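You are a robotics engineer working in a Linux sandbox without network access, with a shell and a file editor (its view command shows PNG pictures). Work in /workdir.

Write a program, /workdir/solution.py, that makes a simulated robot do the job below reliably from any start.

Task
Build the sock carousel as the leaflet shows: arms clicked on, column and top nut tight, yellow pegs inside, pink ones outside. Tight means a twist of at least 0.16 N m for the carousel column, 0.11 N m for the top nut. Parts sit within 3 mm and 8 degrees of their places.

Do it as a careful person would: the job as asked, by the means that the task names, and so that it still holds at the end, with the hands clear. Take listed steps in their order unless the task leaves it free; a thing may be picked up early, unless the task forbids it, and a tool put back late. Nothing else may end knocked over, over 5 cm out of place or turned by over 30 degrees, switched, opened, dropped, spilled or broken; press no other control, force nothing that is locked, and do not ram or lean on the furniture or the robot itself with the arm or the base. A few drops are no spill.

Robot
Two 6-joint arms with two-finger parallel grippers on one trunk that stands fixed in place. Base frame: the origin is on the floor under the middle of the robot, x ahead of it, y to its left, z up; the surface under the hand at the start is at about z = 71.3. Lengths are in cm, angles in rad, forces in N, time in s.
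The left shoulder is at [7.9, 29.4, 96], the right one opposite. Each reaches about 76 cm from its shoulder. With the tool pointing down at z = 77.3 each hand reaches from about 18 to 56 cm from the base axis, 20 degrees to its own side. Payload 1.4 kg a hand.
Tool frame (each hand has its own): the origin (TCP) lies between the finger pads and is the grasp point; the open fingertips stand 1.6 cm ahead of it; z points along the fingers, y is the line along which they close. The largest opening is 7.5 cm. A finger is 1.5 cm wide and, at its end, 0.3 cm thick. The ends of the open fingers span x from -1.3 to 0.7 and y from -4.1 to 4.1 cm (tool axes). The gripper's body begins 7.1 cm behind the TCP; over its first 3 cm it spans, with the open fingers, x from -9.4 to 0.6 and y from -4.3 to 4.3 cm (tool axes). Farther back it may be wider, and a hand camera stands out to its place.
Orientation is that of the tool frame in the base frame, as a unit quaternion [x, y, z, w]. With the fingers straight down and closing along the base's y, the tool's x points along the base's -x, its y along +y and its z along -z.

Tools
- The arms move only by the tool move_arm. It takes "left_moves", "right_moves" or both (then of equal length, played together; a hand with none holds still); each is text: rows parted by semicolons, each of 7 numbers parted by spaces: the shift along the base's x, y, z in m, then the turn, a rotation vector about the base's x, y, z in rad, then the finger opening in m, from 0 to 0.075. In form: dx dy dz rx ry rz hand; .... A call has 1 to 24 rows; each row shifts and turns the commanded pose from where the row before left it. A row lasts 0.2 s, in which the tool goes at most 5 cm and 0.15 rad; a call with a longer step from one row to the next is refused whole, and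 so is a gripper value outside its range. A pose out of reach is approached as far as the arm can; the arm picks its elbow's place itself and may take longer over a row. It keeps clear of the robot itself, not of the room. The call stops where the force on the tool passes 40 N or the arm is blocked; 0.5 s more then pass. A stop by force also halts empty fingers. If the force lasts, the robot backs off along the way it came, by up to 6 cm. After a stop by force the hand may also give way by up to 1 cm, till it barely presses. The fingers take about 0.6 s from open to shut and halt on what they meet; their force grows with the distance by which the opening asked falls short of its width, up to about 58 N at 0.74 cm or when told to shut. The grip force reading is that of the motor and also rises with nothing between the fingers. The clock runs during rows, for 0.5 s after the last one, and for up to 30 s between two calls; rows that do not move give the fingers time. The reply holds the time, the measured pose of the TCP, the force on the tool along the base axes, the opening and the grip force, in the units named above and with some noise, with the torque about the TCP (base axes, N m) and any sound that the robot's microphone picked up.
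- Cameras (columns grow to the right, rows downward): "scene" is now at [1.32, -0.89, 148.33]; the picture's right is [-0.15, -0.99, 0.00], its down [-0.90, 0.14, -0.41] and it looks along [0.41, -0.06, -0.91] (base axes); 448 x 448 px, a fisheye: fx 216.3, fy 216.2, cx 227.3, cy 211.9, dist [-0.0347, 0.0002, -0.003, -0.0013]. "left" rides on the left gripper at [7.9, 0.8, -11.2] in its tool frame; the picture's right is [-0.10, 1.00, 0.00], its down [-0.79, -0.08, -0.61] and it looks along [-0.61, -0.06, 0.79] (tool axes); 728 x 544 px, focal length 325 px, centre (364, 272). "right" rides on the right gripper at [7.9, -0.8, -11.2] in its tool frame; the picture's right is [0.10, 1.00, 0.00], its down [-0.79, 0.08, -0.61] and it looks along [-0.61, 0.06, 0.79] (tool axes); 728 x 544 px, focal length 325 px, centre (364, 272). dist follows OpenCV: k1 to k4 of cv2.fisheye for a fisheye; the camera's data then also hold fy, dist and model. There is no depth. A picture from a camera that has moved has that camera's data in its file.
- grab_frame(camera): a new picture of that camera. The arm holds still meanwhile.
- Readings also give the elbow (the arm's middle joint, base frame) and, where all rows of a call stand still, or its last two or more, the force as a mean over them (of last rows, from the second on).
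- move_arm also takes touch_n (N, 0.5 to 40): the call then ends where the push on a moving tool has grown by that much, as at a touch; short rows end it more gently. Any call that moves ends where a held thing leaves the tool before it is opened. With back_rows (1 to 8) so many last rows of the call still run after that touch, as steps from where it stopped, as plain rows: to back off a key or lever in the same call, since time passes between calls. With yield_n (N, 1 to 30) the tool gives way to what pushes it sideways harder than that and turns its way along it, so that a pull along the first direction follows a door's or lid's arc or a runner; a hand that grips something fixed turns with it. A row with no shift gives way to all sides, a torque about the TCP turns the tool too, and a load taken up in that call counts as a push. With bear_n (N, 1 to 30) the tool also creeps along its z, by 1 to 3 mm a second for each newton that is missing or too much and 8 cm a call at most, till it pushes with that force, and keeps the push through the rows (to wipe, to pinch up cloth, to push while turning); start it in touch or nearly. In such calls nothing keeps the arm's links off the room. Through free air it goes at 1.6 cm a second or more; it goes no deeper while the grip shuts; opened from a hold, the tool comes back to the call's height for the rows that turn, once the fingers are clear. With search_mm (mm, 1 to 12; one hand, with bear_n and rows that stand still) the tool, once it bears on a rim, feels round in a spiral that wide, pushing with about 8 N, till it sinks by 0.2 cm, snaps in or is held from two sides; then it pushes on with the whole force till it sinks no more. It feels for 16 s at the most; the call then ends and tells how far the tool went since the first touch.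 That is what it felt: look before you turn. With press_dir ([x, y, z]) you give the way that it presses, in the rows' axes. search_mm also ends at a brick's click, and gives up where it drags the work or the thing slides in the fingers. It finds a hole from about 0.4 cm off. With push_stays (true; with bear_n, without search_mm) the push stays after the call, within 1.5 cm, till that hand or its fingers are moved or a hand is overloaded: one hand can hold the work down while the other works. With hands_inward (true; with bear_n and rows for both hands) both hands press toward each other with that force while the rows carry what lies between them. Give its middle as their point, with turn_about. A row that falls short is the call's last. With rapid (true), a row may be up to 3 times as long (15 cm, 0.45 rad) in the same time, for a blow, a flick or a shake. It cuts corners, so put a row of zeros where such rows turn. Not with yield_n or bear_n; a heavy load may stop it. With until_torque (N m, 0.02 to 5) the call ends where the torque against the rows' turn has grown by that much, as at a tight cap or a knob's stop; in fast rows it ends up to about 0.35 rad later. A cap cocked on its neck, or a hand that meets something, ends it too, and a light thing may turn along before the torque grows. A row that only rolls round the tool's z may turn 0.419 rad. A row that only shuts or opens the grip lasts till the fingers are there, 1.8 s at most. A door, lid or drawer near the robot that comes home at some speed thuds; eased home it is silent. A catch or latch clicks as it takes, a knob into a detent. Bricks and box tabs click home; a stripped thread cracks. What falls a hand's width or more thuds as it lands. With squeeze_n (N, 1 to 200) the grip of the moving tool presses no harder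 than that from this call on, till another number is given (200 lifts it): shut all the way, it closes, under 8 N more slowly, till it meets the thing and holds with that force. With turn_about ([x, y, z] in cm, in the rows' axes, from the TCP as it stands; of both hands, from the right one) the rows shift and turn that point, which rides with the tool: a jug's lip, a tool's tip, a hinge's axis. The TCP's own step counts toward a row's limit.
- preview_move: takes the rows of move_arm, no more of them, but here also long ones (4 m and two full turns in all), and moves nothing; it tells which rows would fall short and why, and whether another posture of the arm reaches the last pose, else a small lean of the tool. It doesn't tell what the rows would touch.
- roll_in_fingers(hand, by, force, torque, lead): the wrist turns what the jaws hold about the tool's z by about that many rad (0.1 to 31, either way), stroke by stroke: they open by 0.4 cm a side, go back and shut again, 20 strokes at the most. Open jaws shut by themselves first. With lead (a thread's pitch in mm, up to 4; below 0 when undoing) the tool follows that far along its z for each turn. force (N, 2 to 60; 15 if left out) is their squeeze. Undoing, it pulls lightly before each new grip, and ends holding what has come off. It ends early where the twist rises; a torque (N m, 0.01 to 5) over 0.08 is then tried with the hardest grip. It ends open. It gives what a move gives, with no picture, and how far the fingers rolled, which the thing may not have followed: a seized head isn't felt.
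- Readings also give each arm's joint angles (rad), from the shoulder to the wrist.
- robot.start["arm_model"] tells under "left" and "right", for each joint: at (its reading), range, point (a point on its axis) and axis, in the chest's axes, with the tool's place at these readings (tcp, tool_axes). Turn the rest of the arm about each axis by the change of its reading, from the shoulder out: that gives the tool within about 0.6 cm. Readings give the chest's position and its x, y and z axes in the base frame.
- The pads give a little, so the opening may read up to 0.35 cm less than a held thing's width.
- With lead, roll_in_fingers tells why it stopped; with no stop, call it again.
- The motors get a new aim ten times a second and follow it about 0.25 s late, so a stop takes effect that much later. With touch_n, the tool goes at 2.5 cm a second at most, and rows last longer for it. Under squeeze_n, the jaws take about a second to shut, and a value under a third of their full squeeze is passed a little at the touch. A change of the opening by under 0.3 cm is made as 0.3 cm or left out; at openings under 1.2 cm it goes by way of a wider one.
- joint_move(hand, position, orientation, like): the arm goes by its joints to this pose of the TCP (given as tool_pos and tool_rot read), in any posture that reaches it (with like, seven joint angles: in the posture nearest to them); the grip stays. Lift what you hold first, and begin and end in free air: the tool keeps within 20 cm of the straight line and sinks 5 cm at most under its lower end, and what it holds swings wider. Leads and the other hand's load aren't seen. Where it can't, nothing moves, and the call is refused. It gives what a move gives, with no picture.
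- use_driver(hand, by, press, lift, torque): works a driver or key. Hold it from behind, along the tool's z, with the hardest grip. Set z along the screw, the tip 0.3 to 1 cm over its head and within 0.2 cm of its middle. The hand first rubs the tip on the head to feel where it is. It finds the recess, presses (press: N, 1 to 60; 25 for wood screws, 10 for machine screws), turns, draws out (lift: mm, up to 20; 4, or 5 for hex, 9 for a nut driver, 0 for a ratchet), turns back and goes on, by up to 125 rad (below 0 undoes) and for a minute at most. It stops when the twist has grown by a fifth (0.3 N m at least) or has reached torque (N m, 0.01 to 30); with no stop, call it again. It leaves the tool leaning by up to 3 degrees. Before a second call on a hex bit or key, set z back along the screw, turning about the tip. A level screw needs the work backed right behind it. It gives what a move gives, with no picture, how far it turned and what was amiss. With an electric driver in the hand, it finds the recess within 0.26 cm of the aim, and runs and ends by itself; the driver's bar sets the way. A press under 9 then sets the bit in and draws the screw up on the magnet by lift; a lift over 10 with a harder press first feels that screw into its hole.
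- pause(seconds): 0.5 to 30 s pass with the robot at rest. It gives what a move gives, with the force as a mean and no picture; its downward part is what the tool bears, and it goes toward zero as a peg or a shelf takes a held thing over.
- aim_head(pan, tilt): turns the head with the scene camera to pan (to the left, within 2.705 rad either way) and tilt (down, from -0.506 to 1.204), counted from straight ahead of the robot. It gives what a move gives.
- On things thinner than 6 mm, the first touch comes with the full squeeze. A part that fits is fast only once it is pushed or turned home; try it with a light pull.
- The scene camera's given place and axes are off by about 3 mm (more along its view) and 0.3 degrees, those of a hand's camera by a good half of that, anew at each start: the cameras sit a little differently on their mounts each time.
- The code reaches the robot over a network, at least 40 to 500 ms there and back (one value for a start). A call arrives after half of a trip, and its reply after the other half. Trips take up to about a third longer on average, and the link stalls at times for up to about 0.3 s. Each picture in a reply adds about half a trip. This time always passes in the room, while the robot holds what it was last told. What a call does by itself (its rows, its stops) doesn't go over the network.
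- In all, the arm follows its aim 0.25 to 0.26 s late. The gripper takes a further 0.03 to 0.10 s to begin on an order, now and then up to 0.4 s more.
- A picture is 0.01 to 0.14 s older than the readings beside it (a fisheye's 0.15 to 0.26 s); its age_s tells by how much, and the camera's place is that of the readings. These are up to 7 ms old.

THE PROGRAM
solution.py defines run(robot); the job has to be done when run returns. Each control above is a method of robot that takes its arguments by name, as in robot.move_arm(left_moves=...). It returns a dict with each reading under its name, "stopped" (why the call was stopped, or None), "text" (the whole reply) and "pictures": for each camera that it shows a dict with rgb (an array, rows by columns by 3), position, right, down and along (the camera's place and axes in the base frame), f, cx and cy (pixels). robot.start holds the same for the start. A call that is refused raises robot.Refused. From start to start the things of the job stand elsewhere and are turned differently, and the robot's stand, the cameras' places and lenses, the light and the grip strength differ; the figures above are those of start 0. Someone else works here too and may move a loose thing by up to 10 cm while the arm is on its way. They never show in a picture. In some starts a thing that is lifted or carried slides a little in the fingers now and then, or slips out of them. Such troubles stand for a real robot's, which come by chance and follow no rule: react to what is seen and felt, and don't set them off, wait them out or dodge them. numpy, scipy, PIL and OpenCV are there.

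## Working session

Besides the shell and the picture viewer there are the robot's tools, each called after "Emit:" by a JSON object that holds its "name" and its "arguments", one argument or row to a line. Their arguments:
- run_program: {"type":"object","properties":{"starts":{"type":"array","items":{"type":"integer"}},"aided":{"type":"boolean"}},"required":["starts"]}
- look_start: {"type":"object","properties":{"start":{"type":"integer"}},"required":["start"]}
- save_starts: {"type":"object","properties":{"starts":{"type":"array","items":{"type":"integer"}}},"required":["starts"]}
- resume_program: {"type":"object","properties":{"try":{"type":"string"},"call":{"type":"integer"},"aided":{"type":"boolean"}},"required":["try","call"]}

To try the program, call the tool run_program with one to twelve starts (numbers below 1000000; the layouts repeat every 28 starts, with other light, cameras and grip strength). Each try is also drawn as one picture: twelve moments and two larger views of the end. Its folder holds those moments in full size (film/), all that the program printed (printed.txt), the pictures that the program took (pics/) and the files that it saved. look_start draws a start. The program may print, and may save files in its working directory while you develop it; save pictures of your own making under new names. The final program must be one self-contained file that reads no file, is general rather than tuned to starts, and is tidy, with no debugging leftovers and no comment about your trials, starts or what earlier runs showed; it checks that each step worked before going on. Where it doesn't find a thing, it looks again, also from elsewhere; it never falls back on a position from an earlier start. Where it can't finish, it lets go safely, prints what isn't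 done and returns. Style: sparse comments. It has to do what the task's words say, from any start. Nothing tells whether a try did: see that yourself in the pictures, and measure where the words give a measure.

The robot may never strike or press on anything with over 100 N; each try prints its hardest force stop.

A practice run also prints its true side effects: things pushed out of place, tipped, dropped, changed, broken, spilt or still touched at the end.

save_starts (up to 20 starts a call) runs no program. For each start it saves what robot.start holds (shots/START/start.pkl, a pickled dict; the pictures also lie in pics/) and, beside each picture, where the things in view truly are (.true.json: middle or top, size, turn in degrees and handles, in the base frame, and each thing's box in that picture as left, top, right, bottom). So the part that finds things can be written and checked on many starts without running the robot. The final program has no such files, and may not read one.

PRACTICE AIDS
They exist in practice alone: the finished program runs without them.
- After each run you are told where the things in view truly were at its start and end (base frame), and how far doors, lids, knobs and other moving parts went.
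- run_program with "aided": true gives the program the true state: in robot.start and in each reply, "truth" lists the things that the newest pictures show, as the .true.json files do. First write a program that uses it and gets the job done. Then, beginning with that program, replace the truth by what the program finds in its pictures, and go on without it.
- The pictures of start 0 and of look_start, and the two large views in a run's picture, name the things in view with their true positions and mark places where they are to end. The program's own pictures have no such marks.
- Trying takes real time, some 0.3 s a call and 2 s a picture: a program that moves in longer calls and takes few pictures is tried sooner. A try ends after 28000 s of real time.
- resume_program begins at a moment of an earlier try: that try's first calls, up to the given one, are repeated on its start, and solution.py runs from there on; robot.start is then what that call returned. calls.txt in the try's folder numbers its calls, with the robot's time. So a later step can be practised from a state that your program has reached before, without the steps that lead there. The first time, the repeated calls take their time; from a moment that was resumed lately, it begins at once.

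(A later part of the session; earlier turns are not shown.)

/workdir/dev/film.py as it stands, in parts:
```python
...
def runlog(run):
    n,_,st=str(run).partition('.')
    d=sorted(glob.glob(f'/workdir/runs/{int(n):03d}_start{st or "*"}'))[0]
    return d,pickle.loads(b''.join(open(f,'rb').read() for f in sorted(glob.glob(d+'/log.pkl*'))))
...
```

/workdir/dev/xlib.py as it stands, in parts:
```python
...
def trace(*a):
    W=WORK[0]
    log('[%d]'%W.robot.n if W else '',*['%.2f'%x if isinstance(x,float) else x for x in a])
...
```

```bash
cd /workdir && sed -n 520,740p dev/src/h_build.py; cat dev/st.py dev/go
```

```text
        kind, fitting = hand.load.kind, FITTINGS[hand.load.kind]
        tool = shifted(slot, fitting.rest * Z) @ inverse(hand.load.seat)
        if kind in PEGS.values():
            return self.press(hand, tool, sure) < PEG_NECK - 1.5
        if kind is not ARM:
            return hand.land(tool) < max(fitting.entry - fitting.rest - 0.55, 0.3)
        left = (self.square(hand, index, slot) - hand.here @ hand.load.seat) @ [*fitting.lip, 1]
        if not self.click(hand, shifted(hand.here, left[2] * Z)):
            if self.tumbled or self.doubt > 2:
                # an arm looks the same from both faces, but it clicks only the right way up
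                self.upturned = hand.here[:3, 3]
                hand.failures.pop()
            raise Trouble('the arm does not click')
        self.carousel.skews[index] = skew_of(hand.here @ hand.load.seat, self.aim_load(hand, index, 0.1, False))
        trace('skew', self.carousel.skews * 57.3)
        return True

    def square(self, hand, index, slot):
        """Turns an arm on its pin until it points straight out, since it stays as it clicks on."""
        tip = hand.load.seat @ pose(FITTINGS[ARM].lip)
        for count in range(7):
            turn = np.r_[0, 0, 0, gap(slot, hand.here @ tip)[3:5], -skew_of(hand.here @ hand.load.seat, slot)]
            trace('square', turn * 57.3, hand.force)
            if abs(turn[5]) < 0.025 + 0.004 * count * (1 + 0.3 * self.doubt) or 'snap' in hand.heard:
                return slot
            hand.trim(tip, nudge(hand.here @ tip, turn), 0, SQUARE, tries=2)
            slot = self.aim_load(hand, index, 0.1, False)
        raise Trouble('the arm does not come square')

    @staticmethod
    def click(hand, tool):
        """Presses harder and harder until the snap is heard."""
        joints = np.tile(hand.joints_for(tool), (2, 1))
        for push in (6, 12, 17, 22, 27, 32):
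            if 'snap' in hand.heard or not hand.follow(joints, push):
                break
            trace('push', push, hand.force, hand.heard)
        hand.relax()
        return 'snap' in hand.heard

    def press(self, hand, tool, sure=True):
        """Pushes a peg down through its tight hole, little harder than it needs and slanting toward the foot."""
        way, push = 0.02 * (self.carousel.frame - tool)[:3, 3] * (X + Y) - Z, 6
        for _ in range(16):
            before = (hand.here - tool)[2, 3]
            hand.slide(shifted(tool, max(before - 1, -1) * Z), 0.5, push=push, way=way)
            after = (hand.here - tool)[2, 3]
            trace('press', push, after, hand.force, near(hand.robot, 'peg', tool[:3, 3], 2), tr(hand.robot, 'column'))
            if before - after < 0.25:
                if after < 0.05 * (push - 6) or push > (16 if sure or after < PEG_NECK - 1.5 else 8):
                    break
                push += 3
        hand.relax()
        return after

    def mount(self, move):
        hand, kind, index = move.hand, move.part.kind, move.index
        self.travel(hand, hand.joints_for(shifted(move.target, FITTINGS[kind].hover * Z) @ inverse(hand.load.seat)))
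        hand.heard = ''
        hand.failures.append(hand.joints_for(move.target @ move.grip.frames[0]))
        self.insert(hand, index)
        hand.failures.pop()
        trace('seated', hand.force, near(hand.robot, kind.name.split()[-1], move.target[:3, 3], 3))
        self.let_go(hand, 4.5 * Z)
        self.carousel.add(kind, index)
        self.check(hand, PI / 4 if kind is HUB else 0.4)

    def check(self, hand=None, turn=0.4):
        """Makes sure that the unchecked parts sit home, looking again from elsewhere where a picture leaves doubt."""
        carousel = self.carousel
        heights = {entry: [] for entry in carousel.unchecked}
        for left in reversed(range(6 + len(heights) // 2)):
            hand = hand or self.face_carousel(carousel.unchecked)
            picture = hand.look()
            foot = carousel.locate(picture, turn)
            debug(hand, picture)
            hand = None
            for kind, index in list(carousel.unchecked):
                limit = 0.2 + (FITTINGS[kind].rest + 0.3) * (kind in THREADS and kind not in self.tight)
                height, seen = carousel.inspect(picture, foot, kind, index), heights[kind, index]
                seen += [height] * (not np.isnan(height))
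                if height < limit:
                    carousel.unchecked.remove((kind, index))
                elif len(seen) > 1 and min(seen[-2:]) == np.inf:
                    carousel.unchecked.remove((kind, index))
                    carousel.remove(kind, index)
                    self.tight.discard(kind)
                    raise Trouble('the %s has not stayed in its place' % kind.name)
                elif len(seen) > (left > 2) and max(seen[-2:]) < np.inf:
                    self.push_home(kind, index, seen[-1])
                    seen.clear()
                    break
            if not carousel.unchecked:
                break
        trace('unseen', len(carousel.unchecked))
        self.unseen, carousel.unchecked = [kind.name for kind, _ in carousel.unchecked], []

    def face_carousel(self, entries):
        """Takes a hand to where its camera sees these parts from the side."""
        spots = np.array([point(self.carousel.slot(kind, index), kind.shape.middle + Z) for kind, index in entries])
        marks, options = np.vstack([spots, carry(self.carousel.frame, np.outer([FOOT_TOP, HUB_SEAT], Z))]), []
        for hand in self.hands:
            joints, shows = self.viewpoints(hand, marks, np.ones(len(marks)), 400)
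            sights = spots.mean(0) - hand.camera(joints, 0.0, hand.errors)[:, :3, 3]
            scores = shows.sum(1) - 0.1 * length(sights) - 2 * np.abs(unit(sights)[:, 2] + 0.65)
            options += [(score, hand, stop) for score, stop in zip(scores, joints)]
        _, hand, joints = max(options, key=lambda option: option[0] + 0.7 * self.random.random())
        self.travel(hand, joints)
        return hand

    def push_home(self, kind, index, height):
        """Deals with a part that stands proud."""
        if kind in THREADS:
            self.tight.discard(kind)
        elif kind in PEGS.values():
            self.reseat(kind, index, height)
        else:
            self.poke(kind, index, height)

    def reseat(self, kind, index, height):
        """Takes a peg by its head, which sets it straight, and presses it home."""
        carousel, grips = self.carousel, PEG_GRIPS[PEG_GRIPS.widths < 1.5].leaning(0, 40)
        for may_spin in (True, True, False):
            carousel.filled.remove((kind, index))
            move = min(self.endings(kind, [index], grips, may_spin), key=lambda end: end.cost, default=None)
            carousel.filled.append((kind, index))
            if not move:
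                raise Trouble('no hand can press the %s home' % kind.name)
            if not move.spin:
                break
            self.turn_hub(move.spin)
        hand, grip, opening = move.hand, move.grip.frames[0], move.grip.widths[0] + 1.7
        self.travel(hand, hand.joints_for(shifted(move.target, (height + 2.5) * Z) @ grip), opening)
        tool = kind.like(self.aim_at(hand, kind, index, 0.2), move.target) @ grip
        hand.settle(shifted(tool, (height + 1.7) * Z), 0.2, 3)
        hand.settle(shifted(tool, height * Z), 0.15, 2)
        hand.stay(1, 0, squeeze_n=200)
        self.press(hand, shifted(hand.here, -(height + 0.25) * Z))
        hand.stay(2, opening)
        hand.lift(4.5)

    def poke(self, kind, index, height):
        """Presses the hub or an arm with the shut fingertips."""
        top = pose((1.0, 0, HUB_TOP) if kind is HUB else (PIN_HOLE + 1.2, 0, ARM_TOP))
        spots = shifted(self.carousel.slot(kind, index) @ top, (height + 1.2) * Z) @ about(Z, yaws(24, 2 * PI))
        heights, options = self.heights(), []
        for hand in self.hands:
            costs, frames = self.access(hand, spots, TOUCHES, heights, False)
            options += zip(costs + 4 * TOUCHES.costs, [hand] * len(costs), frames @ TOUCHES.frames)
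        cost, hand, tool = min(options, key=lambda option: option[0])
        if not np.isfinite(cost):
            raise Trouble('no hand can press the %s home' % kind.name)
        self.travel(hand, hand.joints_for(shifted(tool, 3 * Z)), 0.0)
        tool = shifted(tool, (self.aim_at(hand, kind, index, 0.2) @ top - spots[0])[:3, 3])
        hand.settle(shifted(tool, (height + 0.8) * Z), 0.15, 3)
        hand.heard = ''
        (self.click if kind is ARM else self.press)(hand, tool)
        hand.lift(4)

    def screw(self, kind):
        """Turns the part down stroke by stroke, and tightens it once it stops."""
        carousel, thread, opening = self.carousel, THREADS[kind], GRIPS[kind].widths[0] + 2.7
        hand = min(self.hands, key=lambda other: length(other.shoulder[:3, 3] - carousel.frame[:3, 3]))
        knob = FITTINGS[kind].slots[0] @ pose(thread.knob * Z)
        facing = heading(carousel.frame[:3, 3] - hand.shoulder[:3, 3])

        def come_over():
            above = tool_pose(point(carousel.frame @ knob, 5 * Z), facing, 0, -SWEEP)
            self.travel(hand, hand.joints_for(above), opening)
            picture = hand.look()
            tool = tool_pose((carousel.locate(picture, PI / 4) @ knob)[:3, 3], facing)
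            debug(hand, picture)
            hand.settle(shifted(tool, 2.5 * Z) @ about(Z, -SWEEP), 0.2, 2)
            return tool
        tool = come_over()
        for _ in range(thread.strokes + 10):
            if self.stroke(hand, shifted(tool, (0.15 + 0.1 * self.doubt + carousel.proud) * Z), opening, kind):
                carousel.update(max(0, carousel.proud - FITTINGS[kind].rest / thread.strokes))
                continue
            hand.lift(4)
            tool = come_over()
            if self.tighten(hand, tool, opening, thread.twist):
                self.tight.add(kind)
                carousel.update()
                self.draw_out(hand, opening)
                hand.lift(5)
                carousel.locate(hand.look(), PI / 4)
                return
        raise Trouble('the %s does not get tight' % kind.name)

    def way_out(self):
        """A free way for a carousel that stands so near the trunk that its outer pegs would touch that."""
        ways = (ELBOW_ROOM - self.carousel.frame[0, 3]) * (X + np.outer([0, -0.25, 0.25, -0.5, 0.5], Y))
        rim = carry(self.carousel.frame, ring(6.6, 0.2, 90))
        swept = rim + np.linspace(0.2, 1, 9)[:, None, None, None] * ways[:, None]
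        heights = Heights(self.ground, [(part.kind.shape, part.frame) for part in self.map.parts])
        free = (heights.clearance(swept) >= 0.3).all(0) & self.room.holds(self.carousel.frame[:3, 3] + ways, 6)
        return ways[free.argmax()] if free.any() and ways[0, 0] > 0.5 else None

    def draw_out(self, hand, opening):
        """Lifts the carousel a little by the part just tightened and sets it down at the end of its way out."""
        way = self.way_out()
        trace('way out', way)
        if way is None:
            return
        hand.stay(1, 0, squeeze_n=200)
        start = hand.here
        for weight in (7, 10, 13):
            hand.slide(shifted(start, Z), 0.3, push=weight, way=Z)
            trace('raised', weight, gap(hand.here, start), hand.force, tr(hand.robot, 'column', 'foot'))
            if (hand.here - start)[2, 3] > 0.7:
                hand.slide(shifted(start, way + Z), 0.5, push=weight, way=Z)
                break
        trace('drawn', gap(hand.here, start), hand.force, tr(hand.robot, 'column', 'foot'))
        way = (hand.here - start)[:3, 3] * (X + Y)
        for share in (1, 0.5, 0):
            hand.slide(shifted(start, way), 0.2, push=share * weight, way=Z)
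            trace('lowered', gap(hand.here, start), hand.force, hand.heard, tr(hand.robot, 'column', 'foot'))
        hand.relax()
        self.carousel.frame = shifted(self.carousel.frame, way)
        hand.stay(2, opening)
import sys; sys.path.insert(0,'/workdir/dev')
import build,types
S=types.ModuleType('S'); sys.modules['S']=S
exec(compile(build.source(['/workdir/dev/devrun.py','/workdir/dev/xlib.py']),'S','exec'),S.__dict__)
S.QUIET=False
class Dummy:
    n=0; truth=None
    class Refused(Exception): pass
def state(run,start,call):
    W=S.load_state('/workdir/runs/%03d_start%d/state_%d.pkl'%(run,start,call),Dummy()); S.WORK[0]=W
    W.ground=S.Heights.ground(W.room,W.hands)
    if W.carousel: W.carousel.update(); W.carousel.__dict__.setdefault('missed',set()); W.carousel.__dict__.setdefault('drift',S.np.eye(4))
    W.__dict__.setdefault('tumbled',False); W.__dict__.setdefault('upturned',None)
    return W
globals().update({k:v for k,v in S.__dict__.items() if not k.startswith('__')})
#!/bin/bash
# dev/go [RUN CALL [code]] : build solution.py that resumes from a saved state (or runs from the start)
cd /workdir
if [ -n "$1" ]; then d=$(ls -d runs/$(printf %03d ${1%%.*})_start$( [[ $1 == *.* ]] && echo ${1##*.} || echo '*')); echo $d; boot="robot,W=boot(robot,'/workdir/$d/state_$2.pkl')"; else boot="robot=Logged(robot); W=WORK[0]=Builder(robot)"; fi
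cat > /tmp/main.py <<EOT
def run(robot):
    $boot
    try:
        ${3:-W.build()}
    except Exception: traceback.print_exc(file=sys.stdout)
    robot.save()
EOT
python3 dev/build.py dev/devrun.py dev/xlib.py /tmp/x.py /tmp/main.py && python3 -c "import solution" && python3 -m pyflakes solution.py 2>/dev/null | head
```

```bash
cd /workdir && cat > /tmp/ck.py <<'E'
import glob,re,collections
rows=[]
for f in sorted(glob.glob('runs/0[6-9]*_start*/trace.txt')):
    cur=None
    for l in open(f,errors='ignore'):
        m=re.match(r'\[(\d+)\] move (\w+(?: peg)?) ([\d.]+) (\w+) \[([\d.]+)\s*\] \[([\d.]+)\s*\] \[([\d.]+)\s*\] (\w+)',l)
        if m:
            cur=dict(f=f,call=m[1],tilt=float(m[5]),cost=float(m[6]),hand=m[4],push=[]) if m[2]=='arm' and m[8]!='None' else None
            continue
        if not cur: continue
        m=re.match(r'\[(\d+)\] push (\d+)',l)
        if m: cur['push'].append(int(m[2]))
        if '] seated' in l: cur['ok']=True; rows.append(cur); cur=None
        elif 'does not click' in l: cur['ok']=False; rows.append(cur); cur=None
c=collections.defaultdict(list)
for r in rows: c[(r['tilt'],r['cost'])].append(r)
for k in sorted(c):
    v=c[k]; print(k,len(v),'fail',sum(not r['ok'] for r in v),'push',dict(sorted(collections.Counter((r['push'] or [0])[-1] for r in v if r['ok']).items())))
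for r in rows:
    if not r['ok']: print(r)
E
python3 /tmp/ck.py; sed -n 207,293p runs/098_start183/trace.txt | cut -c1-200; cat dev/fliptest.py
```

```text
(0.0, 0.0) 97 fail 5 push {6: 20, 12: 69, 17: 2, 22: 1}
(0.0, 0.9) 13 fail 0 push {12: 10, 17: 1, 22: 2}
(0.17, 0.02) 110 fail 3 push {0: 1, 6: 8, 12: 91, 17: 7}
(0.17, 0.92) 46 fail 1 push {6: 7, 12: 29, 17: 8, 22: 1}
(0.35, 0.06) 55 fail 6 push {6: 12, 12: 31, 17: 6}
(0.35, 0.96) 77 fail 3 push {6: 9, 12: 56, 17: 7, 22: 2}
(0.52, 0.14) 23 fail 1 push {0: 1, 6: 5, 12: 12, 17: 4}
(0.52, 1.04) 35 fail 0 push {6: 6, 12: 18, 17: 11}
(0.7, 0.24) 28 fail 3 push {6: 4, 12: 14, 17: 7}
(0.7, 1.14) 18 fail 1 push {6: 3, 12: 7, 17: 6, 22: 1}
(0.8, 0.32) 5 fail 2 push {6: 1, 12: 1, 17: 1}
(0.8, 1.22) 2 fail 1 push {12: 1}
(0.91, 0.41) 1 fail 0 push {12: 1}
(0.91, 1.31) 1 fail 0 push {12: 1}
{'f': 'runs/061_start48/trace.txt', 'call': '211', 'tilt': 0.0, 'cost': 0.0, 'hand': 'left', 'push': [6, 12, 17, 22, 27, 32], 'ok': False}
{'f': 'runs/061_start48/trace.txt', 'call': '273', 'tilt': 0.35, 'cost': 0.06, 'hand': 'left', 'push': [6, 12, 17, 22, 27, 32], 'ok': False}
{'f': 'runs/061_start48/trace.txt', 'call': '351', 'tilt': 0.17, 'cost': 0.02, 'hand': 'left', 'push': [6, 12, 17, 22, 27, 32], 'ok': False}
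{'f': 'runs/061_start48/trace.txt', 'call': '393', 'tilt': 0.17, 'cost': 0.02, 'hand': 'left', 'push': [6, 12, 17, 22, 27, 32], 'ok': False}
{'f': 'runs/061_start48/trace.txt', 'call': '459', 'tilt': 0.52, 'cost': 0.14, 'hand': 'left', 'push': [6, 12, 17, 22, 27, 32], 'ok': False}
{'f': 'runs/061_start48/trace.txt', 'call': '546', 'tilt': 0.8, 'cost': 0.32, 'hand': 'left', 'push': [6, 12, 17, 22, 27, 32], 'ok': False}
{'f': 'runs/061_start48/trace.txt', 'call': '635', 'tilt': 0.35, 'cost': 0.06, 'hand': 'left', 'push': [6, 12, 17, 22, 27, 32], 'ok': False}
{'f': 'runs/061_start48/trace.txt', 'call': '742', 'tilt': 0.0, 'cost': 0.0, 'hand': 'left', 'push': [6, 12, 17, 22, 27, 32], 'ok': False}
{'f': 'runs/061_start48/trace.txt', 'call': '791', 'tilt': 0.35, 'cost': 0.06, 'hand': 'left', 'push': [6, 12, 17, 22, 27, 32], 'ok': False}
{'f': 'runs/061_start48/trace.txt', 'call': '861', 'tilt': 0.8, 'cost': 1.22, 'hand': 'right', 'push': [6, 12, 17, 22, 27, 32], 'ok': False}
{'f': 'runs/061_start48/trace.txt', 'call': '929', 'tilt': 0.35, 'cost': 0.06, 'hand': 'left', 'push': [6, 12, 17, 22, 27, 32], 'ok': False}
{'f': 'runs/061_start48/trace.txt', 'call': '982', 'tilt': 0.35, 'cost': 0.06, 'hand': 'left', 'push': [6, 12, 17, 22, 27, 32], 'ok': False}
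{'f': 'runs/061_start48/trace.txt', 'call': '1031', 'tilt': 0.0, 'cost': 0.0, 'hand': 'left', 'push': [6, 12, 17, 22, 27, 32], 'ok': False}
{'f': 'runs/061_start48/trace.txt', 'call': '1146', 'tilt': 0.35, 'cost': 0.96, 'hand': 'left', 'push': [6, 12, 17, 22, 27, 32], 'ok': False}
{'f': 'runs/061_start48/trace.txt', 'call': '1261', 'tilt': 0.7, 'cost': 0.24, 'hand': 'left', 'push': [6, 12, 17, 22, 27, 32], 'ok': False}
{'f': 'runs/066_start59/trace.txt', 'call': '498', 'tilt': 0.35, 'cost': 0.96, 'hand': 'right', 'push': [6, 12, 17, 22, 27, 32], 'ok': False}
{'f': 'runs/067_start62/trace.txt', 'call': '288', 'tilt': 0.0, 'cost': 0.0, 'hand': 'left', 'push': [6, 12, 17, 22, 27, 32], 'ok': False}
{'f': 'runs/067_start62/trace.txt', 'call': '378', 'tilt': 0.17, 'cost': 0.02, 'hand': 'left', 'push': [6, 12, 17, 22], 'ok': False}
{'f': 'runs/067_start81/trace.txt', 'call': '370', 'tilt': 0.7, 'cost': 1.14, 'hand': 'right', 'push': [6, 12, 17, 22, 27, 32], 'ok': False}
{'f': 'runs/081_start100/trace.txt', 'call': '373', 'tilt': 0.7, 'cost': 0.24, 'hand': 'right', 'push': [6, 12, 17, 22], 'ok': False}
{'f': 'runs/092_start130/trace.txt', 'call': '443', 'tilt': 0.35, 'cost': 0.06, 'hand': 'left', 'push': [6, 12, 17, 22, 27, 32], 'ok': False}
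{'f': 'runs/092_start133/trace.txt', 'call': '326', 'tilt': 0.35, 'cost': 0.96, 'hand': 'left', 'push': [6, 12, 17, 22, 27, 32], 'ok': False}
{'f': 'runs/092_start133/trace.txt', 'call': '702', 'tilt': 0.17, 'cost': 0.92, 'hand': 'right', 'push': [6, 12, 17, 22, 27, 32], 'ok': False}
{'f': 'runs/098_start183/trace.txt', 'call': '362', 'tilt': 0.7, 'cost': 0.24, 'hand': 'left', 'push': [6, 12, 17, 22, 27, 32], 'ok': False}
{'f': 'runs/098_start183/trace.txt', 'call': '406', 'tilt': 0.8, 'cost': 0.32, 'hand': 'right', 'push': [6, 12, 17], 'ok': False}
{'f': 'runs/098_start183/trace.txt', 'call': '544', 'tilt': 0.0, 'cost': 0.0, 'hand': 'left', 'push': [6, 12, 17, 22, 27, 32], 'ok': False}
[362] move arm 3.78 left [0.7] [0.24] [1.8] 1 [41.42 -8.45 74.5 ]
[364] confirm arm 0.99 108.00 0.87 1.00 [-0.08 -0.18  0.01 -0.    0.   -0.  ] [0. 0. 0.]
[364] opening 1.90
[366] confirm arm 0.99 124.00 0.81 1.00 [-0.09  0.03 -0.16  0.   -0.   -0.  ] [-0.14 -0.42 -0.16]
[367] pick miss [ 0.09 -0.06 -0.03 -0.   -0.    0.  ]
[373]    slip 0.78 0.81 0.71 0.78 [ 0.91 -0.01  0.84 -0.    0.3   0.01]
[373]    held 0.81 84.00 [-1.35 -0.01  5.06]
   [373] met 0.90/110 0.95/461 dz 0.18 spun [-0.02 -0.02  0.06] [  0.2  -0.  -27.2] [(-27.0, 0)] SKEW seen -0.0 true -1 ERR arm lean 40 along 0.20 prior 0.20 lat 1.04
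[373]    miss [ -0.3  -10.51  -1.3   -1.16  -8.09   8.32]
[376]    slip 0.62 0.62 0.78 0.78 [-0.01  0.   -0.   -0.    0.    0.  ]
[376]    held 0.62 7.00 [-1.36 -0.01  5.06]
   [376] met 0.79/72 0.55/478 dz 0.14 spun [-0.06 -0.13 -0.02] [ -4.1   0.8 -27.1] [(-27.0, 0)] SKEW seen 0.4 true 0 ERR arm lean 40 along 0.01 prior 0.01 lat 1.13
[376]    miss [-0.04 -2.13 -0.92  0.28  2.03  1.58]
[378]    slip 0.76 0.73 0.77 0.78 [ 0.29 -0.02  0.58  0.01  0.03 -0.01]
[378]    held 0.76 84.00 [-1.36 -0.02  5.06]
   [378] met 0.89/95 0.57/488 dz 0.16 spun [-0.02 -0.01 -0.05] [ -2.    0.5 -26. ] [(-27.0, 0)] SKEW seen -0.6 true 0 ERR arm lean 40 along 0.32 prior 0.31 lat 1.07
[378]    miss [-2.75  0.91  0.57  0.25 -0.8  -0.48]
[383]    slip 0.70 0.70 0.31 0.75 [ 0.43  0.    0.33 -0.    0.03  0.  ]
[383]    held 0.70 86.00 [-0.92 -0.02  5.39]
   [383] met 0.84/97 0.84/481 dz 0.09 spun [-0.04 -0.04  0.04] [  0.2  -0.1 -26.3] [(-27.0, 0)] SKEW seen -1.6 true -2 ERR arm lean 40 along 0.48 prior 0.48 lat 1.51
[384] dip 0.46 [-4.4 -0.5  5.8] [([38.0, 28.1, 88.2], 61.0, 13, 86.6)]
   [385] met 0.85/100 0.86/482 dz 0.05 spun [ 0.01  0.02 -0.02] [ -0.5  -0.1 -26.9] [(-27.0, 1)] SKEW seen -1.1 true -2 ERR arm lean 40 along 0.46 prior 0.46 lat 1.53
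[385] sunk 0.31 [-0.02 -0.04  0.02] [ 0.09 -0.07 -0.31]
[385] square [ 0.    0.    0.    4.24 -3.75 -0.82] [-4.4 -0.5  5.8]
[386] push 6 [-1.1 -2.8 12.3] 
[387] push 12 [-1.9 -2.9 20.2] 
[388] push 17 [-2.2 -3.7 23.3] 
[389] push 22 [-2.3 -2.2 25.3] 
[390] push 27 [-0.4 -5.9 27.3] 
[391] push 32 [-1.5 -0.7 33. ] 
[392] TROUBLE the arm does not click 
[396]    slip 0.43 0.59 0.27 0.62 [-1.36  0.   -1.   -0.   -0.09  0.  ]
[396]    held 0.59 83.00 [-2.28 -0.01  4.38]
[399]    land 0.31 0.11 [-1.  -0.8  2.3]
[400]    land 0.01 -0.17 [-2.2  0.5  1.6]
[401]    land -0.29 -0.24 [-3.8  1.4  4.6]
[402] set down [([43.2, 12.0, 74.9], -1.0, 4, 74.0)]
[406] move arm 3.19 right [0.8] [0.32] [1.8] 1 [42.81 12.13 74.5 ]
[411] confirm arm 0.99 102.00 0.58 1.00 [ 0.11  0.04 -0.02  0.    0.   -0.  ] [ 0.07  0.   -0.02]
[411] opening 1.90
[413] confirm arm 0.99 124.00 0.52 1.00 [-0.14  0.03  0.02  0.    0.   -0.  ] [-0.07 -0.    0.02]
[414] pick miss [0.08 0.19 0.1  0.01 0.   0.  ]
[419]    slip 0.87 0.78 0.81 0.74 [ 0.05  0.    0.46 -0.01  0.1   0.  ]
[419]    held 0.87 84.00 [-1.75 -0.04  4.52]
   [419] met 0.91/94 0.94/458 dz 0.01 spun [ 0.07  0.16 -0.01] [ -0.1  -0.  -28.1] [(-27.0, 0)] SKEW seen 1.4 true 0 ERR arm lean 46 along -0.26 prior -0.34 lat 0.10
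[419]    miss [12.06 -0.8  -3.04  0.29 -2.43  0.09]
[426]    held 0.92 84.00 [-1.76 -0.04  4.5 ]
   [426] met 0.82/102 0.96/488 dz 0.09 spun [ 0.04  0.09 -0.01] [  0.2   0.1 -28.6] [(-28.0, 0)] SKEW seen 0.8 true 0 ERR arm lean 46 along -0.19 prior -0.26 lat 0.05
[426]    miss [ 0.38 -0.05  1.45  0.09  0.05 -0.27]
[429]    held 0.91 84.00 [-1.76 -0.04  4.5 ]
   [429] met 0.85/92 0.94/492 dz 0.03 spun [0.05 0.09 0.03] [  0.    0.1 -28.6] [(-28.0, 0)] SKEW seen 0.7 true 0 ERR arm lean 46 along -0.18 prior -0.25 lat 0.07
[429]    miss [ 0.4  -0.27  0.56  0.01  0.16 -0.05]
[430] dip 0.07 [-1.9 -3.3  3. ] [([38.1, 28.4, 87.3], 62.0, 0, 86.8)]
   [431] met 0.85/101 0.94/486 dz 0.01 spun [0.05 0.1  0.  ] [ -0.2   0.2 -28.5] [(-28.0, 0)] SKEW seen 0.7 true 0 ERR arm lean 46 along -0.21 prior -0.28 lat 0.06
[431] sunk -0.01 [-0.02 -0.04  0.01] [-0.05 -0.06  0.01]
[433]    slip 0.77 0.86 0.78 0.78 [ 0.22 -0.   -0.27 -0.    0.01 -0.01]
[433]    held 0.77 84.00 [-1.76 -0.02  4.51]
   [433] met 0.82/75 0.92/488 dz 0.04 spun [0.04 0.11 0.03] [ -0.    0.1 -28.6] [(-28.0, 0)] SKEW seen 1.2 true 0 ERR arm lean 46 along -0.20 prior -0.28 lat 0.11
[433]    miss [-2.68 -0.22 -1.52 -0.04 -0.14 -0.29]
[438]    slip 0.71 0.62 0.76 0.77 [ 0.39  0.    0.16 -0.    0.1   0.  ]
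[438]    held 0.71 84.00 [-1.76 -0.02  4.51]
   [438] met 0.85/95 0.91/484 dz -0.03 spun [0.04 0.08 0.04] [  0.    0.2 -28.3] [(-28.0, 0)] SKEW seen 0.4 true -1 ERR arm lean 46 along -0.20 prior -0.28 lat 0.10
[438]    miss [ 3.24 -0.95 -0.25 -0.22 -0.68  0.6 ]
[443]    slip 0.74 0.75 0.76 0.76 [-0.01 -0.01  0.02 -0.01 -0.   -0.01]
[443]    held 0.74 83.00 [-1.75 -0.01  4.51]
   [443] met 0.84/88 0.92/488 dz -0.03 spun [0.03 0.09 0.04] [ -0.1   0.2 -28.2] [(-28.0, 0)] SKEW seen 0.5 true 0 ERR arm lean 46 along -0.10 prior -0.17 lat 0.07
[443]    miss [ 1.37 -0.3  -0.53 -0.   -0.55  0.05]
[448]    slip 0.76 0.77 0.78 0.78 [-0.01 -0.01  0.01 -0.01  0.   -0.  ]
[448]    held 0.76 83.00 [-1.75 -0.01  4.5 ]
   [448] met 0.83/90 0.92/488 dz -0.02 spun [0.04 0.09 0.03] [  0.    0.2 -28.2] [(-28.0, 0)] SKEW seen 0.5 true 0 ERR arm lean 46 along -0.17 prior -0.24 lat 0.06
[448]    miss [ 0.9  -0.49 -0.61 -0.08 -0.44  0.19]
[449] dip 0.48 [-0.4 -0.9  2.6] [([38.0, 28.2, 86.7], 62.0, 0, 86.2)]
   [450] met 0.79/118 0.91/478 dz -0.05 spun [0.   0.   0.08] [ -0.1   0.2 -28.4] [(-28.0, 0)] SKEW seen 0.7 true 0 ERR arm lean 46 along -0.21 prior -0.29 lat 0.06
[450] sunk 0.44 [-0.08 -0.18  0.06] [-0.13 -0.18 -0.44]
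[450] square [ 0.    0.    0.    1.49 -1.1   0.07] [-0.4 -0.9  2.6]
[451] push 6 [-0.6  0.4 12.8] 
[452] push 12 [-2.8 -2.  15. ] 
[453] push 17 [-0.3  2.9 15.9] 
[455] TROUBLE the arm does not click 
[461]    slip 0.50 0.67 0.57 0.68 [ 0.6  -0.01  0.12  0.    0.11 -0.  ]
[461]    held 0.67 83.00 [-1.15 -0.02  4.63]
[465]    land 0.35 0.36 [-2.6 -4.6  0.8]
[466]    land 0.05 0.13 [-0.5 -4.   1.7]
[467]    land -0.25 -0.13 [0.8 0.4 1.9]
[468]    land -0.55 -0.29 [-0.1 -1.5  2.8]
[469]    land -0.85 -0.29 [-2.1 -6.1  3.9]
[470] set down [([43.9, 11.7, 74.7], -1.0, 3, 74.0)]
import sys,glob,re,pickle
from st import *
from film import runlog,dec
np=S.np
out=[]
for run in sys.argv[1:]:
    r,s=map(int,run.split('.'))
    sts=sorted(int(re.findall(r'(\d+)\.pkl',f)[0]) for f in glob.glob('/workdir/runs/%03d_start%d/state_*.pkl'%(r,s)))
    W=state(r,s,sts[len(sts)//2]); d,L=runlog(run)
    calls={int(l[1:l.index(']')]) for l in open(d+'/trace.txt') if 'confirm arm' in l or 'confirm column' in l or 'confirm hub' in l}
    truth=None; T0={}
    for e in L['log']:
        if 'r' not in e: continue
        rr=e['r']
        if e['kind']!='grab_frame':
            if 'left_joint angles' in rr:
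                for h in W.hands: h.load=None; h.note(rr)
        elif e['kw']['camera']!='scene' and (e['n'] in calls or e['n']<sts[0]):
            c=e['kw']['camera']; h=W.hands[c=='right']; shot=dec(rr['pictures'][c])
            h.read(h.reading,camera_pose(shot)@inverse(h.mount)); p=h.develop(shot)
            T=[t for t in rr.get('truth') or [] if t['name']=='carousel arm']
            if not T: continue
            row={}
            for f in (0,1):
                S.FLIP[0]=f
                for g in detect(p,W.room,0.25,[ARM]):
                    k=min(range(len(T)),key=lambda k:length(np.array(T[k]['centre'])[:2]-g.frame[:2,3])); t=T[k]
                    dist=length(np.array(t['centre'])[:2]-g.frame[:2,3])
                    if dist>3 or t['centre'][2]>76: continue
                    ok=abs(wrap(heading(g.frame[:3,0])-np.radians(t['yaw'])))<0.5
                    row.setdefault(k,{})[f]=(bool(ok),round(float(dist),2),round(float(g.fit.met),2),round(float(g.seen),2),round(float(g.score),2))
            for k,v in row.items():
                out.append(v)
                if v.get(0)!=v.get(1) or not v[0][0]: print(run,e['n'],v,flush=True)
print(len(out),[sum(1 for v in out if f in v and not v[f][0]) for f in (0,1)])
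```

```bash
cd /workdir && sed -n 268,304p dev/src/c_vision.py; grep -n "judge(" dev/src/*.py; awk -F'[][]' '$2>=440' runs/098_start185/trace.txt | cut -c1-200 | head -70; ls runs/098_start185 | head -40; grep -n "HANDLES" -A14 dev/src/f_hand.py | head -70
```

```text
    part: 'Part' = None


def lying_at(kind, rest, yaw, place, lift=0.0):
    frame = kind.shape.on_table(about(Z, yaw) @ rest)
    return shifted(frame, (place - point(frame, kind.shape.middle)) * (X + Y) + lift * Z)


def in_block(picture, place):
    return any(shape is BLOCK.shape and (np.abs(point(inverse(frame), place)) < shape.corners.max(0) - 0.9)[:2].all()
               for shape, frame, _ in picture.covers)


def guesses(picture, kind, evidence, pixel, reach, area, perched):
    every_yaw = max((turns for _, turns, _ in kind.rests), key=len)
    for rest, turns, handicap in [(tilt, every_yaw, 0.12) for tilt in kind.perches] if perched else kind.rests:
        height = point(kind.shape.on_table(rest), kind.shape.middle)[2]
        lift = max(0, TABLE + 2.4 - height) if perched else 0
        place = picture.cast(pixel, height + lift)
        if not kind.shape.radius + 1 < picture.depth(place) < (40 if perched or kind is ARM and handicap else 150):
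            continue
        first = lying_at(kind, rest, 0, place, lift)
        if not 0.3 < area / (picture.draw(kind.shape, first).sum() + 1) < 6:
            continue
        frames = pose(place) @ about(Z, np.array(turns)) @ pose(-place) @ first
        found = match_outline(picture, kind, frames, evidence, reach)
        best = np.argmax([score for score, _ in found])
        if found[best][0] > 0.35:
            middle, standing_peg = pixel + found[best][1], rest is UPRIGHT and kind in PEGS.values()
            if standing_peg and in_block(picture, picture.cast(middle, height + BLOCK_FLOOR)):
                lift = BLOCK_FLOOR
            frame = lying_at(kind, rest, turns[best], picture.cast(middle, height + lift), lift)
            yield frame, handicap
            if kind is COLUMN and len(turns) > 1:
                place = point(frame @ END_FOR_END, kind.shape.middle)
                yield lying_at(kind, rest, turns[best] + PI, place, lift), handicap

dev/src/c_vision.py:346:def judge(picture, kind, guess, handicap, slack, perched=False):
dev/src/c_vision.py:378:    options = [judge(picture, COLUMN, frame, 0, slack) for frame in frames[:5]]
dev/src/c_vision.py:403:                            options.append(judge(picture, kind, guess, handicap, slack, perched))
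dev/src/h_build.py:332:        sighting = judge(scene, kind, guess, 0, 0.2)
dev/src/h_build.py:334:            nearby = judge(scene, kind, snap(scene, kind, guess, 1.5), 0, 0.2)
   [440] met 0.80/89 0.89/345 dz -0.00 spun [ 0.03 -0.08  0.01] [ -0.6  -2.2 -61.6] [(-62.0, 2)] SKEW seen 0.9 true 1 ERR arm lean -15 along -0.02 prior -0.36 lat 0.11
[440] sunk 0.55 [-0.01  0.01  0.05] [-0.06 -0.01 -0.55]
[440] square [ 0.    0.    0.    1.35 -0.43 -1.78] [-0.1  0.7  1.4]
   [443] met 0.78/90 0.91/344 dz 0.01 spun [ 0.02 -0.06  0.02] [ -0.9  -2.2 -61.6] [(-62.0, 2)] SKEW seen 0.5 true 1 ERR arm lean -15 along -0.02 prior -0.36 lat 0.03
[443] square [ 0.    0.    0.    1.08 -0.23 -1.16] [-1.7 -2.   0.7]
[444] push 6 [-0.5 -1.8  9. ] 
[445] push 12 [-2.1 -3.4 12.8] snap
   [447] met 0.73/91 0.88/345 dz 0.01 spun [ 0.02 -0.04 -0.06] [ -1.1  -0.5 -61.5] [(-62.0, 0)] SKEW seen 0.3 true 0 ERR arm lean -15 along -0.09 prior -0.43 lat 0.05
[447] skew [0.81 0.   0.98 0.98]
[447] seated [2.  0.1 2. ] [([37.1, -9.4, 86.6], -62.0, 2, 85.9)]
   [451] met 0.80/59 0.84/427 dz -0.03 spun [-0.01  0.01 -0.04] [ -0.2   0.1 -61.8] [(-62.0, 0)] 
[451] inspect arm 0 0.03 met 0.99 124.00 colour 0.90 0.98
[451] unseen 0
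[451] move arm 9.66 right [0.8] [0.32] [0.] None [ 20.43 -22.44  74.5 ]
[453] confirm arm 0.99 150.00 0.82 1.00 [-0.03  0.09 -0.01 -0.   -0.   -0.  ] [ 0. -0.  0.]
[455] drag from [ 0.48 -0.12 -0.49 -0.   -0.02  0.  ] [-2.6 -0.9  1.5] [([15.6, -18.0, 74.5], 95.0, 0, 74.0)]
[456] drag to [ 4.61  4.25 -0.68 -0.01 -0.03  0.02] [-2.1 -0.6  1. ] [4.01 4.46 0.  ]
[458] dragged [([15.6, -18.0, 74.5], 95.0, 0, 74.0)]
[463] search arm 0 1
[465] search arm 0 1
[467] search arm 0 1
[469] search arm 0 1
[473] search arm 0 1
[477] search arm 0 1
[480] search arm 0 1
[483] search arm 0 1
[485] search arm 0 1
[489] search arm 0 1
[493] search arm 0 1
[495] search arm 0 1
[495] TROUBLE the arm is not to be seen 
[501] search arm 0 1
[503] search arm 0 1
[505] search arm 0 1
[507] search arm 0 1
[509] search arm 0 1
[513] search arm 0 1
[517] search arm 0 1
[519] search arm 0 1
[521] search arm 0 1
[525] search arm 0 1
[529] search arm 0 1
[531] search arm 0 1
[531] TROUBLE the arm is not to be seen 
[537] search arm 0 1
[539] search arm 0 1
[541] search arm 0 1
[543] search arm 0 1
[545] search arm 0 1
[547] search arm 0 1
[549] search arm 0 1
[551] search arm 0 1
[553] search arm 0 1
[555] search arm 0 1
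[559] search arm 0 1
[563] search arm 0 1
[563] TROUBLE the arm is not to be seen 
[569] search arm 1 1
[569] clearings inf inf
[569] TROUBLE no hand can take hold of the arm 
[575] search arm 0 1
[577] search arm 0 1
[579] search arm 0 1
[581] search arm 0 1
[583] search arm 0 1
[585] search arm 0 1
[587] search arm 1 1
[587] clearings inf inf
[587] TROUBLE no hand can take hold of the arm 
[594] search arm 0 1
calls.txt
film
film.png
log.pkl.00
log.pkl.01
log.pkl.02
log.pkl.03
log.pkl.04
ov_0076.jpg
ov_0083.jpg
ov_0086.jpg
ov_0088.jpg
ov_0090.jpg
ov_0095.jpg
ov_0098.jpg
ov_0100.jpg
ov_0102.jpg
ov_0107.jpg
ov_0110.jpg
ov_0112.jpg
ov_0114.jpg
ov_0119.jpg
ov_0122.jpg
ov_0124.jpg
ov_0126.jpg
ov_0131.jpg
ov_0134.jpg
ov_0136.jpg
ov_0138.jpg
ov_0143.jpg
ov_0146.jpg
ov_0148.jpg
ov_0150.jpg
ov_0154.jpg
ov_0156.jpg
ov_0158.jpg
ov_0160.jpg
ov_0167.jpg
ov_0170.jpg
ov_0172.jpg
```

```bash
cd /workdir && sed -n 1,130p dev/src/e_space.py; grep -n "TRUNK\|CHEST" dev/src/*.py
```

```text
# ---------------------------------------------------------------- free space

def skin(solid, sides, spacing):
    """Points over the side faces of a lofted solid."""
    levels, points = solid.reshape(-1, sides, 3), []
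    for low, high in zip(levels, levels[1:]):
        for outline in np.linspace(low, high, int(np.ceil(abs(high[0, 2] - low[0, 2]) / spacing)) + 1):
            for a, b in zip(outline, np.roll(outline, -1, 0)):
                points.append(np.linspace(a, b, int(np.ceil(length(b - a) / spacing)), endpoint=False))
    points = np.vstack(points)
    return points[np.unique(np.round(points / (0.4 * spacing)), axis=0, return_index=True)[1]]


def cloud(shape, spacing):
    return np.vstack([skin(solid, (solid[:, 2] == solid[0, 2]).sum(), spacing) for solid in shape.solids])


def box_points(low, high, spacing):
    ticks = [np.linspace(a, b, int(np.ceil((b - a) / spacing)) + 1) for a, b in zip(low, high)]
    points = np.stack(np.meshgrid(*ticks), -1).reshape(-1, 3)
    return points[((points == low) | (points == high)).any(1)]


FINGER_POINTS = {side: np.vstack([skin(solid, 4, spacing)
                                  for solid, spacing in zip(finger.solids, (0.6, 0.8, 1.1, 1.6))])
                 for side, finger in FINGERS.items()}
BODY_POINTS = np.vstack([box_points((-10.3, -5, -8.6), (0.6, 5, -5.9), 1.7),
                         carry(pose([8.6, 0, -12], -0.66 * Y),
                               box_points((-1.25, -2.1, -1.25), (1.25, 2.1, 1.25), 1.4)),
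                         np.linspace((-1, 0, -13), (7, 0, -12), 6),
                         *[ring(3.2, z, 8) - 4.4 * X for z in (-11, -14, -17)]])
MOTOR_POINTS = box_points((-10.5, -3.2, -4.5), (3.2, 3.2, 2.3), 3.5)
GUARDED_POINTS = np.vstack([(9.6, 0, -11.5), *(np.linspace((0.2, 3.9 * side, 1.3), (x, 6 * side, -6.3), 4)
                                               for side in (-1, 1) for x in (0.3, -8.9))])
SIGHT_LINES = np.linspace([(7.9, 0, -17), (7.9, 0, -13.6)], (1.5, 0, -2), 14).reshape(-1, 3)
BALL = 4 * np.array([X, -X, Y, -Y, -Z])
WIDE = 7.5
TRUNK = np.array([16.2, 43.5, 86.5])
CHEST = Shape().solid(oblong(15.6, 42, 0), oblong(15.6, 42, 85.3))
MARGINS = (0.1, 0.3, 0.6, 1.0, 2.0)


def hand_points(opening, *more):
    return np.vstack([points + side * opening / 2 * Y for side, points in FINGER_POINTS.items()] + [BODY_POINTS, *more])


def pad_points(opening):
    return np.vstack([points[points[:, 1] == 0][::2] + side * opening / 2 * Y
                      for side, points in FINGER_POINTS.items()])


def arm_points(links, points):
    limbs = [carry(links[3], BALL)] + [point(links[2], share * FOREARM * Z)[..., None, :] + BALL
                                       for share in (0.4, 0.7)]
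    return np.concatenate([carry(links[-1], points), carry(links[4], MOTOR_POINTS)] + limbs, -2)


class Heights:
    """The height of whatever stands on each spot, widened by each of MARGINS."""
    STEP, CORNER, SIZE = 0.2, np.array([-20.0, -95.0]), (600, 900)

    def __init__(self, ground, bodies=()):
        self.top = ground.copy()
        for shape, frame in bodies:
            for solid in shape.solids:
                points = carry(frame, solid)
                cells = (points[:, :2] - self.CORNER) / self.STEP
                low = np.floor(cells.min(0)).astype(int).clip(0, np.array(self.SIZE) - 1)
                patch = self.top[low[0]:int(cells[:, 0].max()) + 2, low[1]:int(cells[:, 1].max()) + 2]
                mask = np.zeros(patch.shape, np.uint8)
                if mask.size:
                    cv2.fillConvexPoly(mask, cv2.convexHull(np.int32((cells - low)[:, ::-1] * 16)), 1, cv2.LINE_8, 4)
                    patch[mask > 0] = np.maximum(patch[mask > 0], points[:, 2].max())
        self.layers = np.array([cv2.dilate(self.top, cv2.getStructuringElement(
            cv2.MORPH_ELLIPSE, (2 * int(margin / self.STEP + 0.1) + 1,) * 2)) for margin in MARGINS])

    @classmethod
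    def ground(cls, room, arms):
        spots = np.dstack(np.meshgrid(*map(np.arange, cls.SIZE), indexing='ij')) * cls.STEP + cls.CORNER
        table, sheet = ((spots - frame[:2, 3]) @ frame[:2, :2] for frame in (room.table, room.leaflet))
        top = np.where((table[..., 0] < room.low[0] - 8) | (table[..., 1] > room.high[1] + 2), TABLE + 5, TABLE)
        leaning = (sheet[..., 0] > -0.4) & (sheet[..., 1] > -LEAFLET_HALF - 0.5)
        slope = TABLE + np.minimum(0.7 + LEAFLET_TOP / LEAFLET_DEPTH * sheet[..., 0], 30)
        top[leaning] = np.maximum(top, slope)[leaning]
        top[(table[..., 0] > room.high[0] - 0.5) | (table[..., 1] < room.low[1] + 0.5)] = 250
        top[(np.abs(spots) < TRUNK[:2]).all(-1)] = TRUNK[2]
        for arm in arms:
            top[length(spots - arm.shoulder[:2, 3]) < 8.5] = 101.5
        top[length(spots) < 8.5] = 250
        return np.float32(top)

    def free(self, points):
        """For each of MARGINS, which of the points keep clear by it."""
        cells = np.round((points[..., :2] - self.CORNER) / self.STEP).astype(int).clip(0, np.array(self.SIZE) - 1)
        index = cells[..., 0] * self.SIZE[1] + cells[..., 1]
        for margin, layer in zip(MARGINS, self.layers):
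            top = layer.ravel()[index]
            yield margin, points[..., 2] > top + np.where(top > TABLE, margin, min(margin, 0.1))

    def clearance(self, points):
        """The largest of MARGINS by which a set of points keeps clear, or 0; over the last two axes."""
        return np.max([margin * free.all(-1) for margin, free in self.free(points)], 0)

    def crowding(self, points):
        return sum((~free).sum(-1) / margin for margin, free in self.free(points))

    def arm_clearance(self, arm, joints, points):
        """Like clearance, for a whole arm. The robot also refuses poses that meet its trunk by its own reckoning."""
        links, allowed = arm.links(np.nan_to_num(joints)), arm.leeway(joints) > 0
        if (links[-1][..., 0, 3] < 34).any():
            guarded = carry(arm.read_tool(np.nan_to_num(joints)), GUARDED_POINTS)
            allowed &= (np.abs(guarded) > TRUNK + [1, 1, 0.5]).any(-1).all(-1)
        return self.clearance(arm_points(links, points)) * allowed


# ---------------------------------------------------------------- ways to hold a part

@dataclass
class Grips:
    """Tool poses in a part's frame, with the width held and the lean away from straight above."""
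    frames: np.ndarray
    widths: np.ndarray
    leans: np.ndarray
    costs: np.ndarray

    def __getitem__(self, index):
        return Grips(self.frames[index], self.widths[index], self.leans[index], self.costs[index])

    def __add__(self, other):
        return Grips(*map(np.concatenate, zip(vars(self).values(), vars(other).values())))
dev/src/e_space.py:38:TRUNK = np.array([16.2, 43.5, 86.5])
dev/src/e_space.py:39:CHEST = Shape().solid(oblong(15.6, 42, 0), oblong(15.6, 42, 85.3))
dev/src/e_space.py:86:        top[(np.abs(spots) < TRUNK[:2]).all(-1)] = TRUNK[2]
dev/src/e_space.py:112:            allowed &= (np.abs(guarded) > TRUNK + [1, 1, 0.5]).any(-1).all(-1)
dev/src/h_build.py:8:SAG, ELBOW_ROOM = 0.065, TRUNK[0] + 11.6
dev/src/h_build.py:328:        others += [(CHEST, UPRIGHT), (LEAFLET, self.room.leaflet)] + self.carousel.pieces()
```

```bash
cd /workdir && cat > /tmp/t.py <<'E'
from film import runlog,dec
d,L=runlog('98.185')
for e in L['log']:
    if 451<=e.get('n',0)<=459 and 'r' in e:
        r=e['r']
        print(e['n'],e['kind'],r.get('time_s'),r.get('right_tool_pos'),[(t['centre'],t.get('yaw')) for t in r.get('truth') or [] if t['name']=='carousel arm' and t['centre'][2]<80], (r.get('text') or '')[-100:].replace('\n','|'))
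E
dev/py /tmp/t.py; tail -30 runs/098_start185/printed.txt | cut -c1-200; cat dev/moved.py | head -30
```

```text
451 grab_frame None None [([19.7, -22.3, 74.5], 93.0)] taken
452 move_arm 616.2 [20.34, -22.7, 81.31] [([19.7, -22.3, 74.5], 93.0)] 6.0]|chest axes: [[1.0, 0.0, 0.0], [0.0, 1.0, 0.0], [0.0, 0.0, 1.0]]|head pan, tilt: [-0.148, 0.951]
453 grab_frame None None [([19.7, -22.3, 74.5], 93.0)] taken
454 move_arm 618.8 [20.41, -22.67, 78.54] [([19.7, -22.3, 74.5], 93.0)] 6.0]|chest axes: [[1.0, 0.0, 0.0], [0.0, 1.0, 0.0], [0.0, 0.0, 1.0]]|head pan, tilt: [-0.148, 0.951]
455 move_arm 620.2 [21.03, -22.67, 76.8] [([15.6, -18.0, 74.5], 95.0)] 6.0]|chest axes: [[1.0, 0.0, 0.0], [0.0, 1.0, 0.0], [0.0, 0.0, 1.0]]|head pan, tilt: [-0.148, 0.951]
456 move_arm 622.7 [25.12, -18.49, 76.48] [([15.6, -18.0, 74.5], 95.0)] 6.0]|chest axes: [[1.0, 0.0, 0.0], [0.0, 1.0, 0.0], [0.0, 0.0, 1.0]]|head pan, tilt: [-0.148, 0.951]
457 move_arm 624.7 [25.27, -18.45, 80.45] [([15.6, -18.0, 74.5], 95.0)] 6.0]|chest axes: [[1.0, 0.0, 0.0], [0.0, 1.0, 0.0], [0.0, 0.0, 1.0]]|head pan, tilt: [-0.148, 0.951]
458 grab_frame None None [([15.6, -18.0, 74.5], 95.0)] taken
459 move_arm 630.4 [12.79, -47.23, 102.23] [([15.6, -18.0, 74.5], 95.0)] 6.0]|chest axes: [[1.0, 0.0, 0.0], [0.0, 1.0, 0.0], [0.0, 0.0, 1.0]]|head pan, tilt: [-0.148, 0.951]
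Trying again: the column does not go in
Trying again: the arm is not to be seen
Trying again: the arm is not to be seen
Trying again: the arm is not to be seen
Trying again: no hand can take hold of the arm
Trying again: no hand can take hold of the arm
Trying again: the arm is not to be seen
Trying again: no hand can take hold of the arm
Trying again: no hand can take hold of the arm
Trying again: no hand can take hold of the arm
Trying again: no hand can take hold of the arm
Trying again: no hand can take hold of the arm
Trying again: no hand can take hold of the arm
Trying again: no hand can take hold of the arm
Trying again: no hand can take hold of the arm
Traceback (most recent call last):
  File "solution.py", line 3153, in run
    W.build()
    ~~~~~~~^^
  File "solution.py", line 2925, in build
    if self.attempt(self.next_step):
       ~~~~~~~~~~~~^^^^^^^^^^^^^^^^
  File "solution.py", line 2894, in attempt
    raise Trouble('too many setbacks')
<run_path>.Trouble: too many setbacks
"""things that moved between two looks, while not near the fingers of a shut hand"""
import sys,numpy as np
from film import runlog
for run in sys.argv[1:]:
    d,L=runlog(run); last={}; T=open(d+'/trace.txt').read()
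    import re; moves=[(int(m[1]),m[2]) for m in re.finditer(r'\[(\d+)\] move (\D+) \d',T)]
    for e in L['log']:
        if e['kind']!='grab_frame' or 'r' not in e: continue
        things={}
        for t in e['r'].get('truth') or []: things.setdefault(t['name'],[]).append(t)
        for name,ts in things.items():
            if not any(w in name for w in ('peg','arm','hub','nut','column','foot')): continue
            for t in ts:
                c=np.array(t['centre']); old=last.setdefault(name,[])
                if c[2]>80.5: continue
                k=min(old,key=lambda o:np.linalg.norm(o[0]-c),default=None)
                if k is not None and np.linalg.norm(k[0]-c)<0.45: k[1]=e['n']; continue
                if e['n']>45+L['log'][0]['n']:
                    cur=[w for n,w in moves if n<e['n']][-1:]
                    if not cur or cur[0].split()[-1] not in name or 'block' in name: print(run,'call',e['n'],name,t['centre'],'tilt',t['tilt'],'was',k and k[0],'at',k and k[1],'during',cur)
                old.append([c,e['n']])
```

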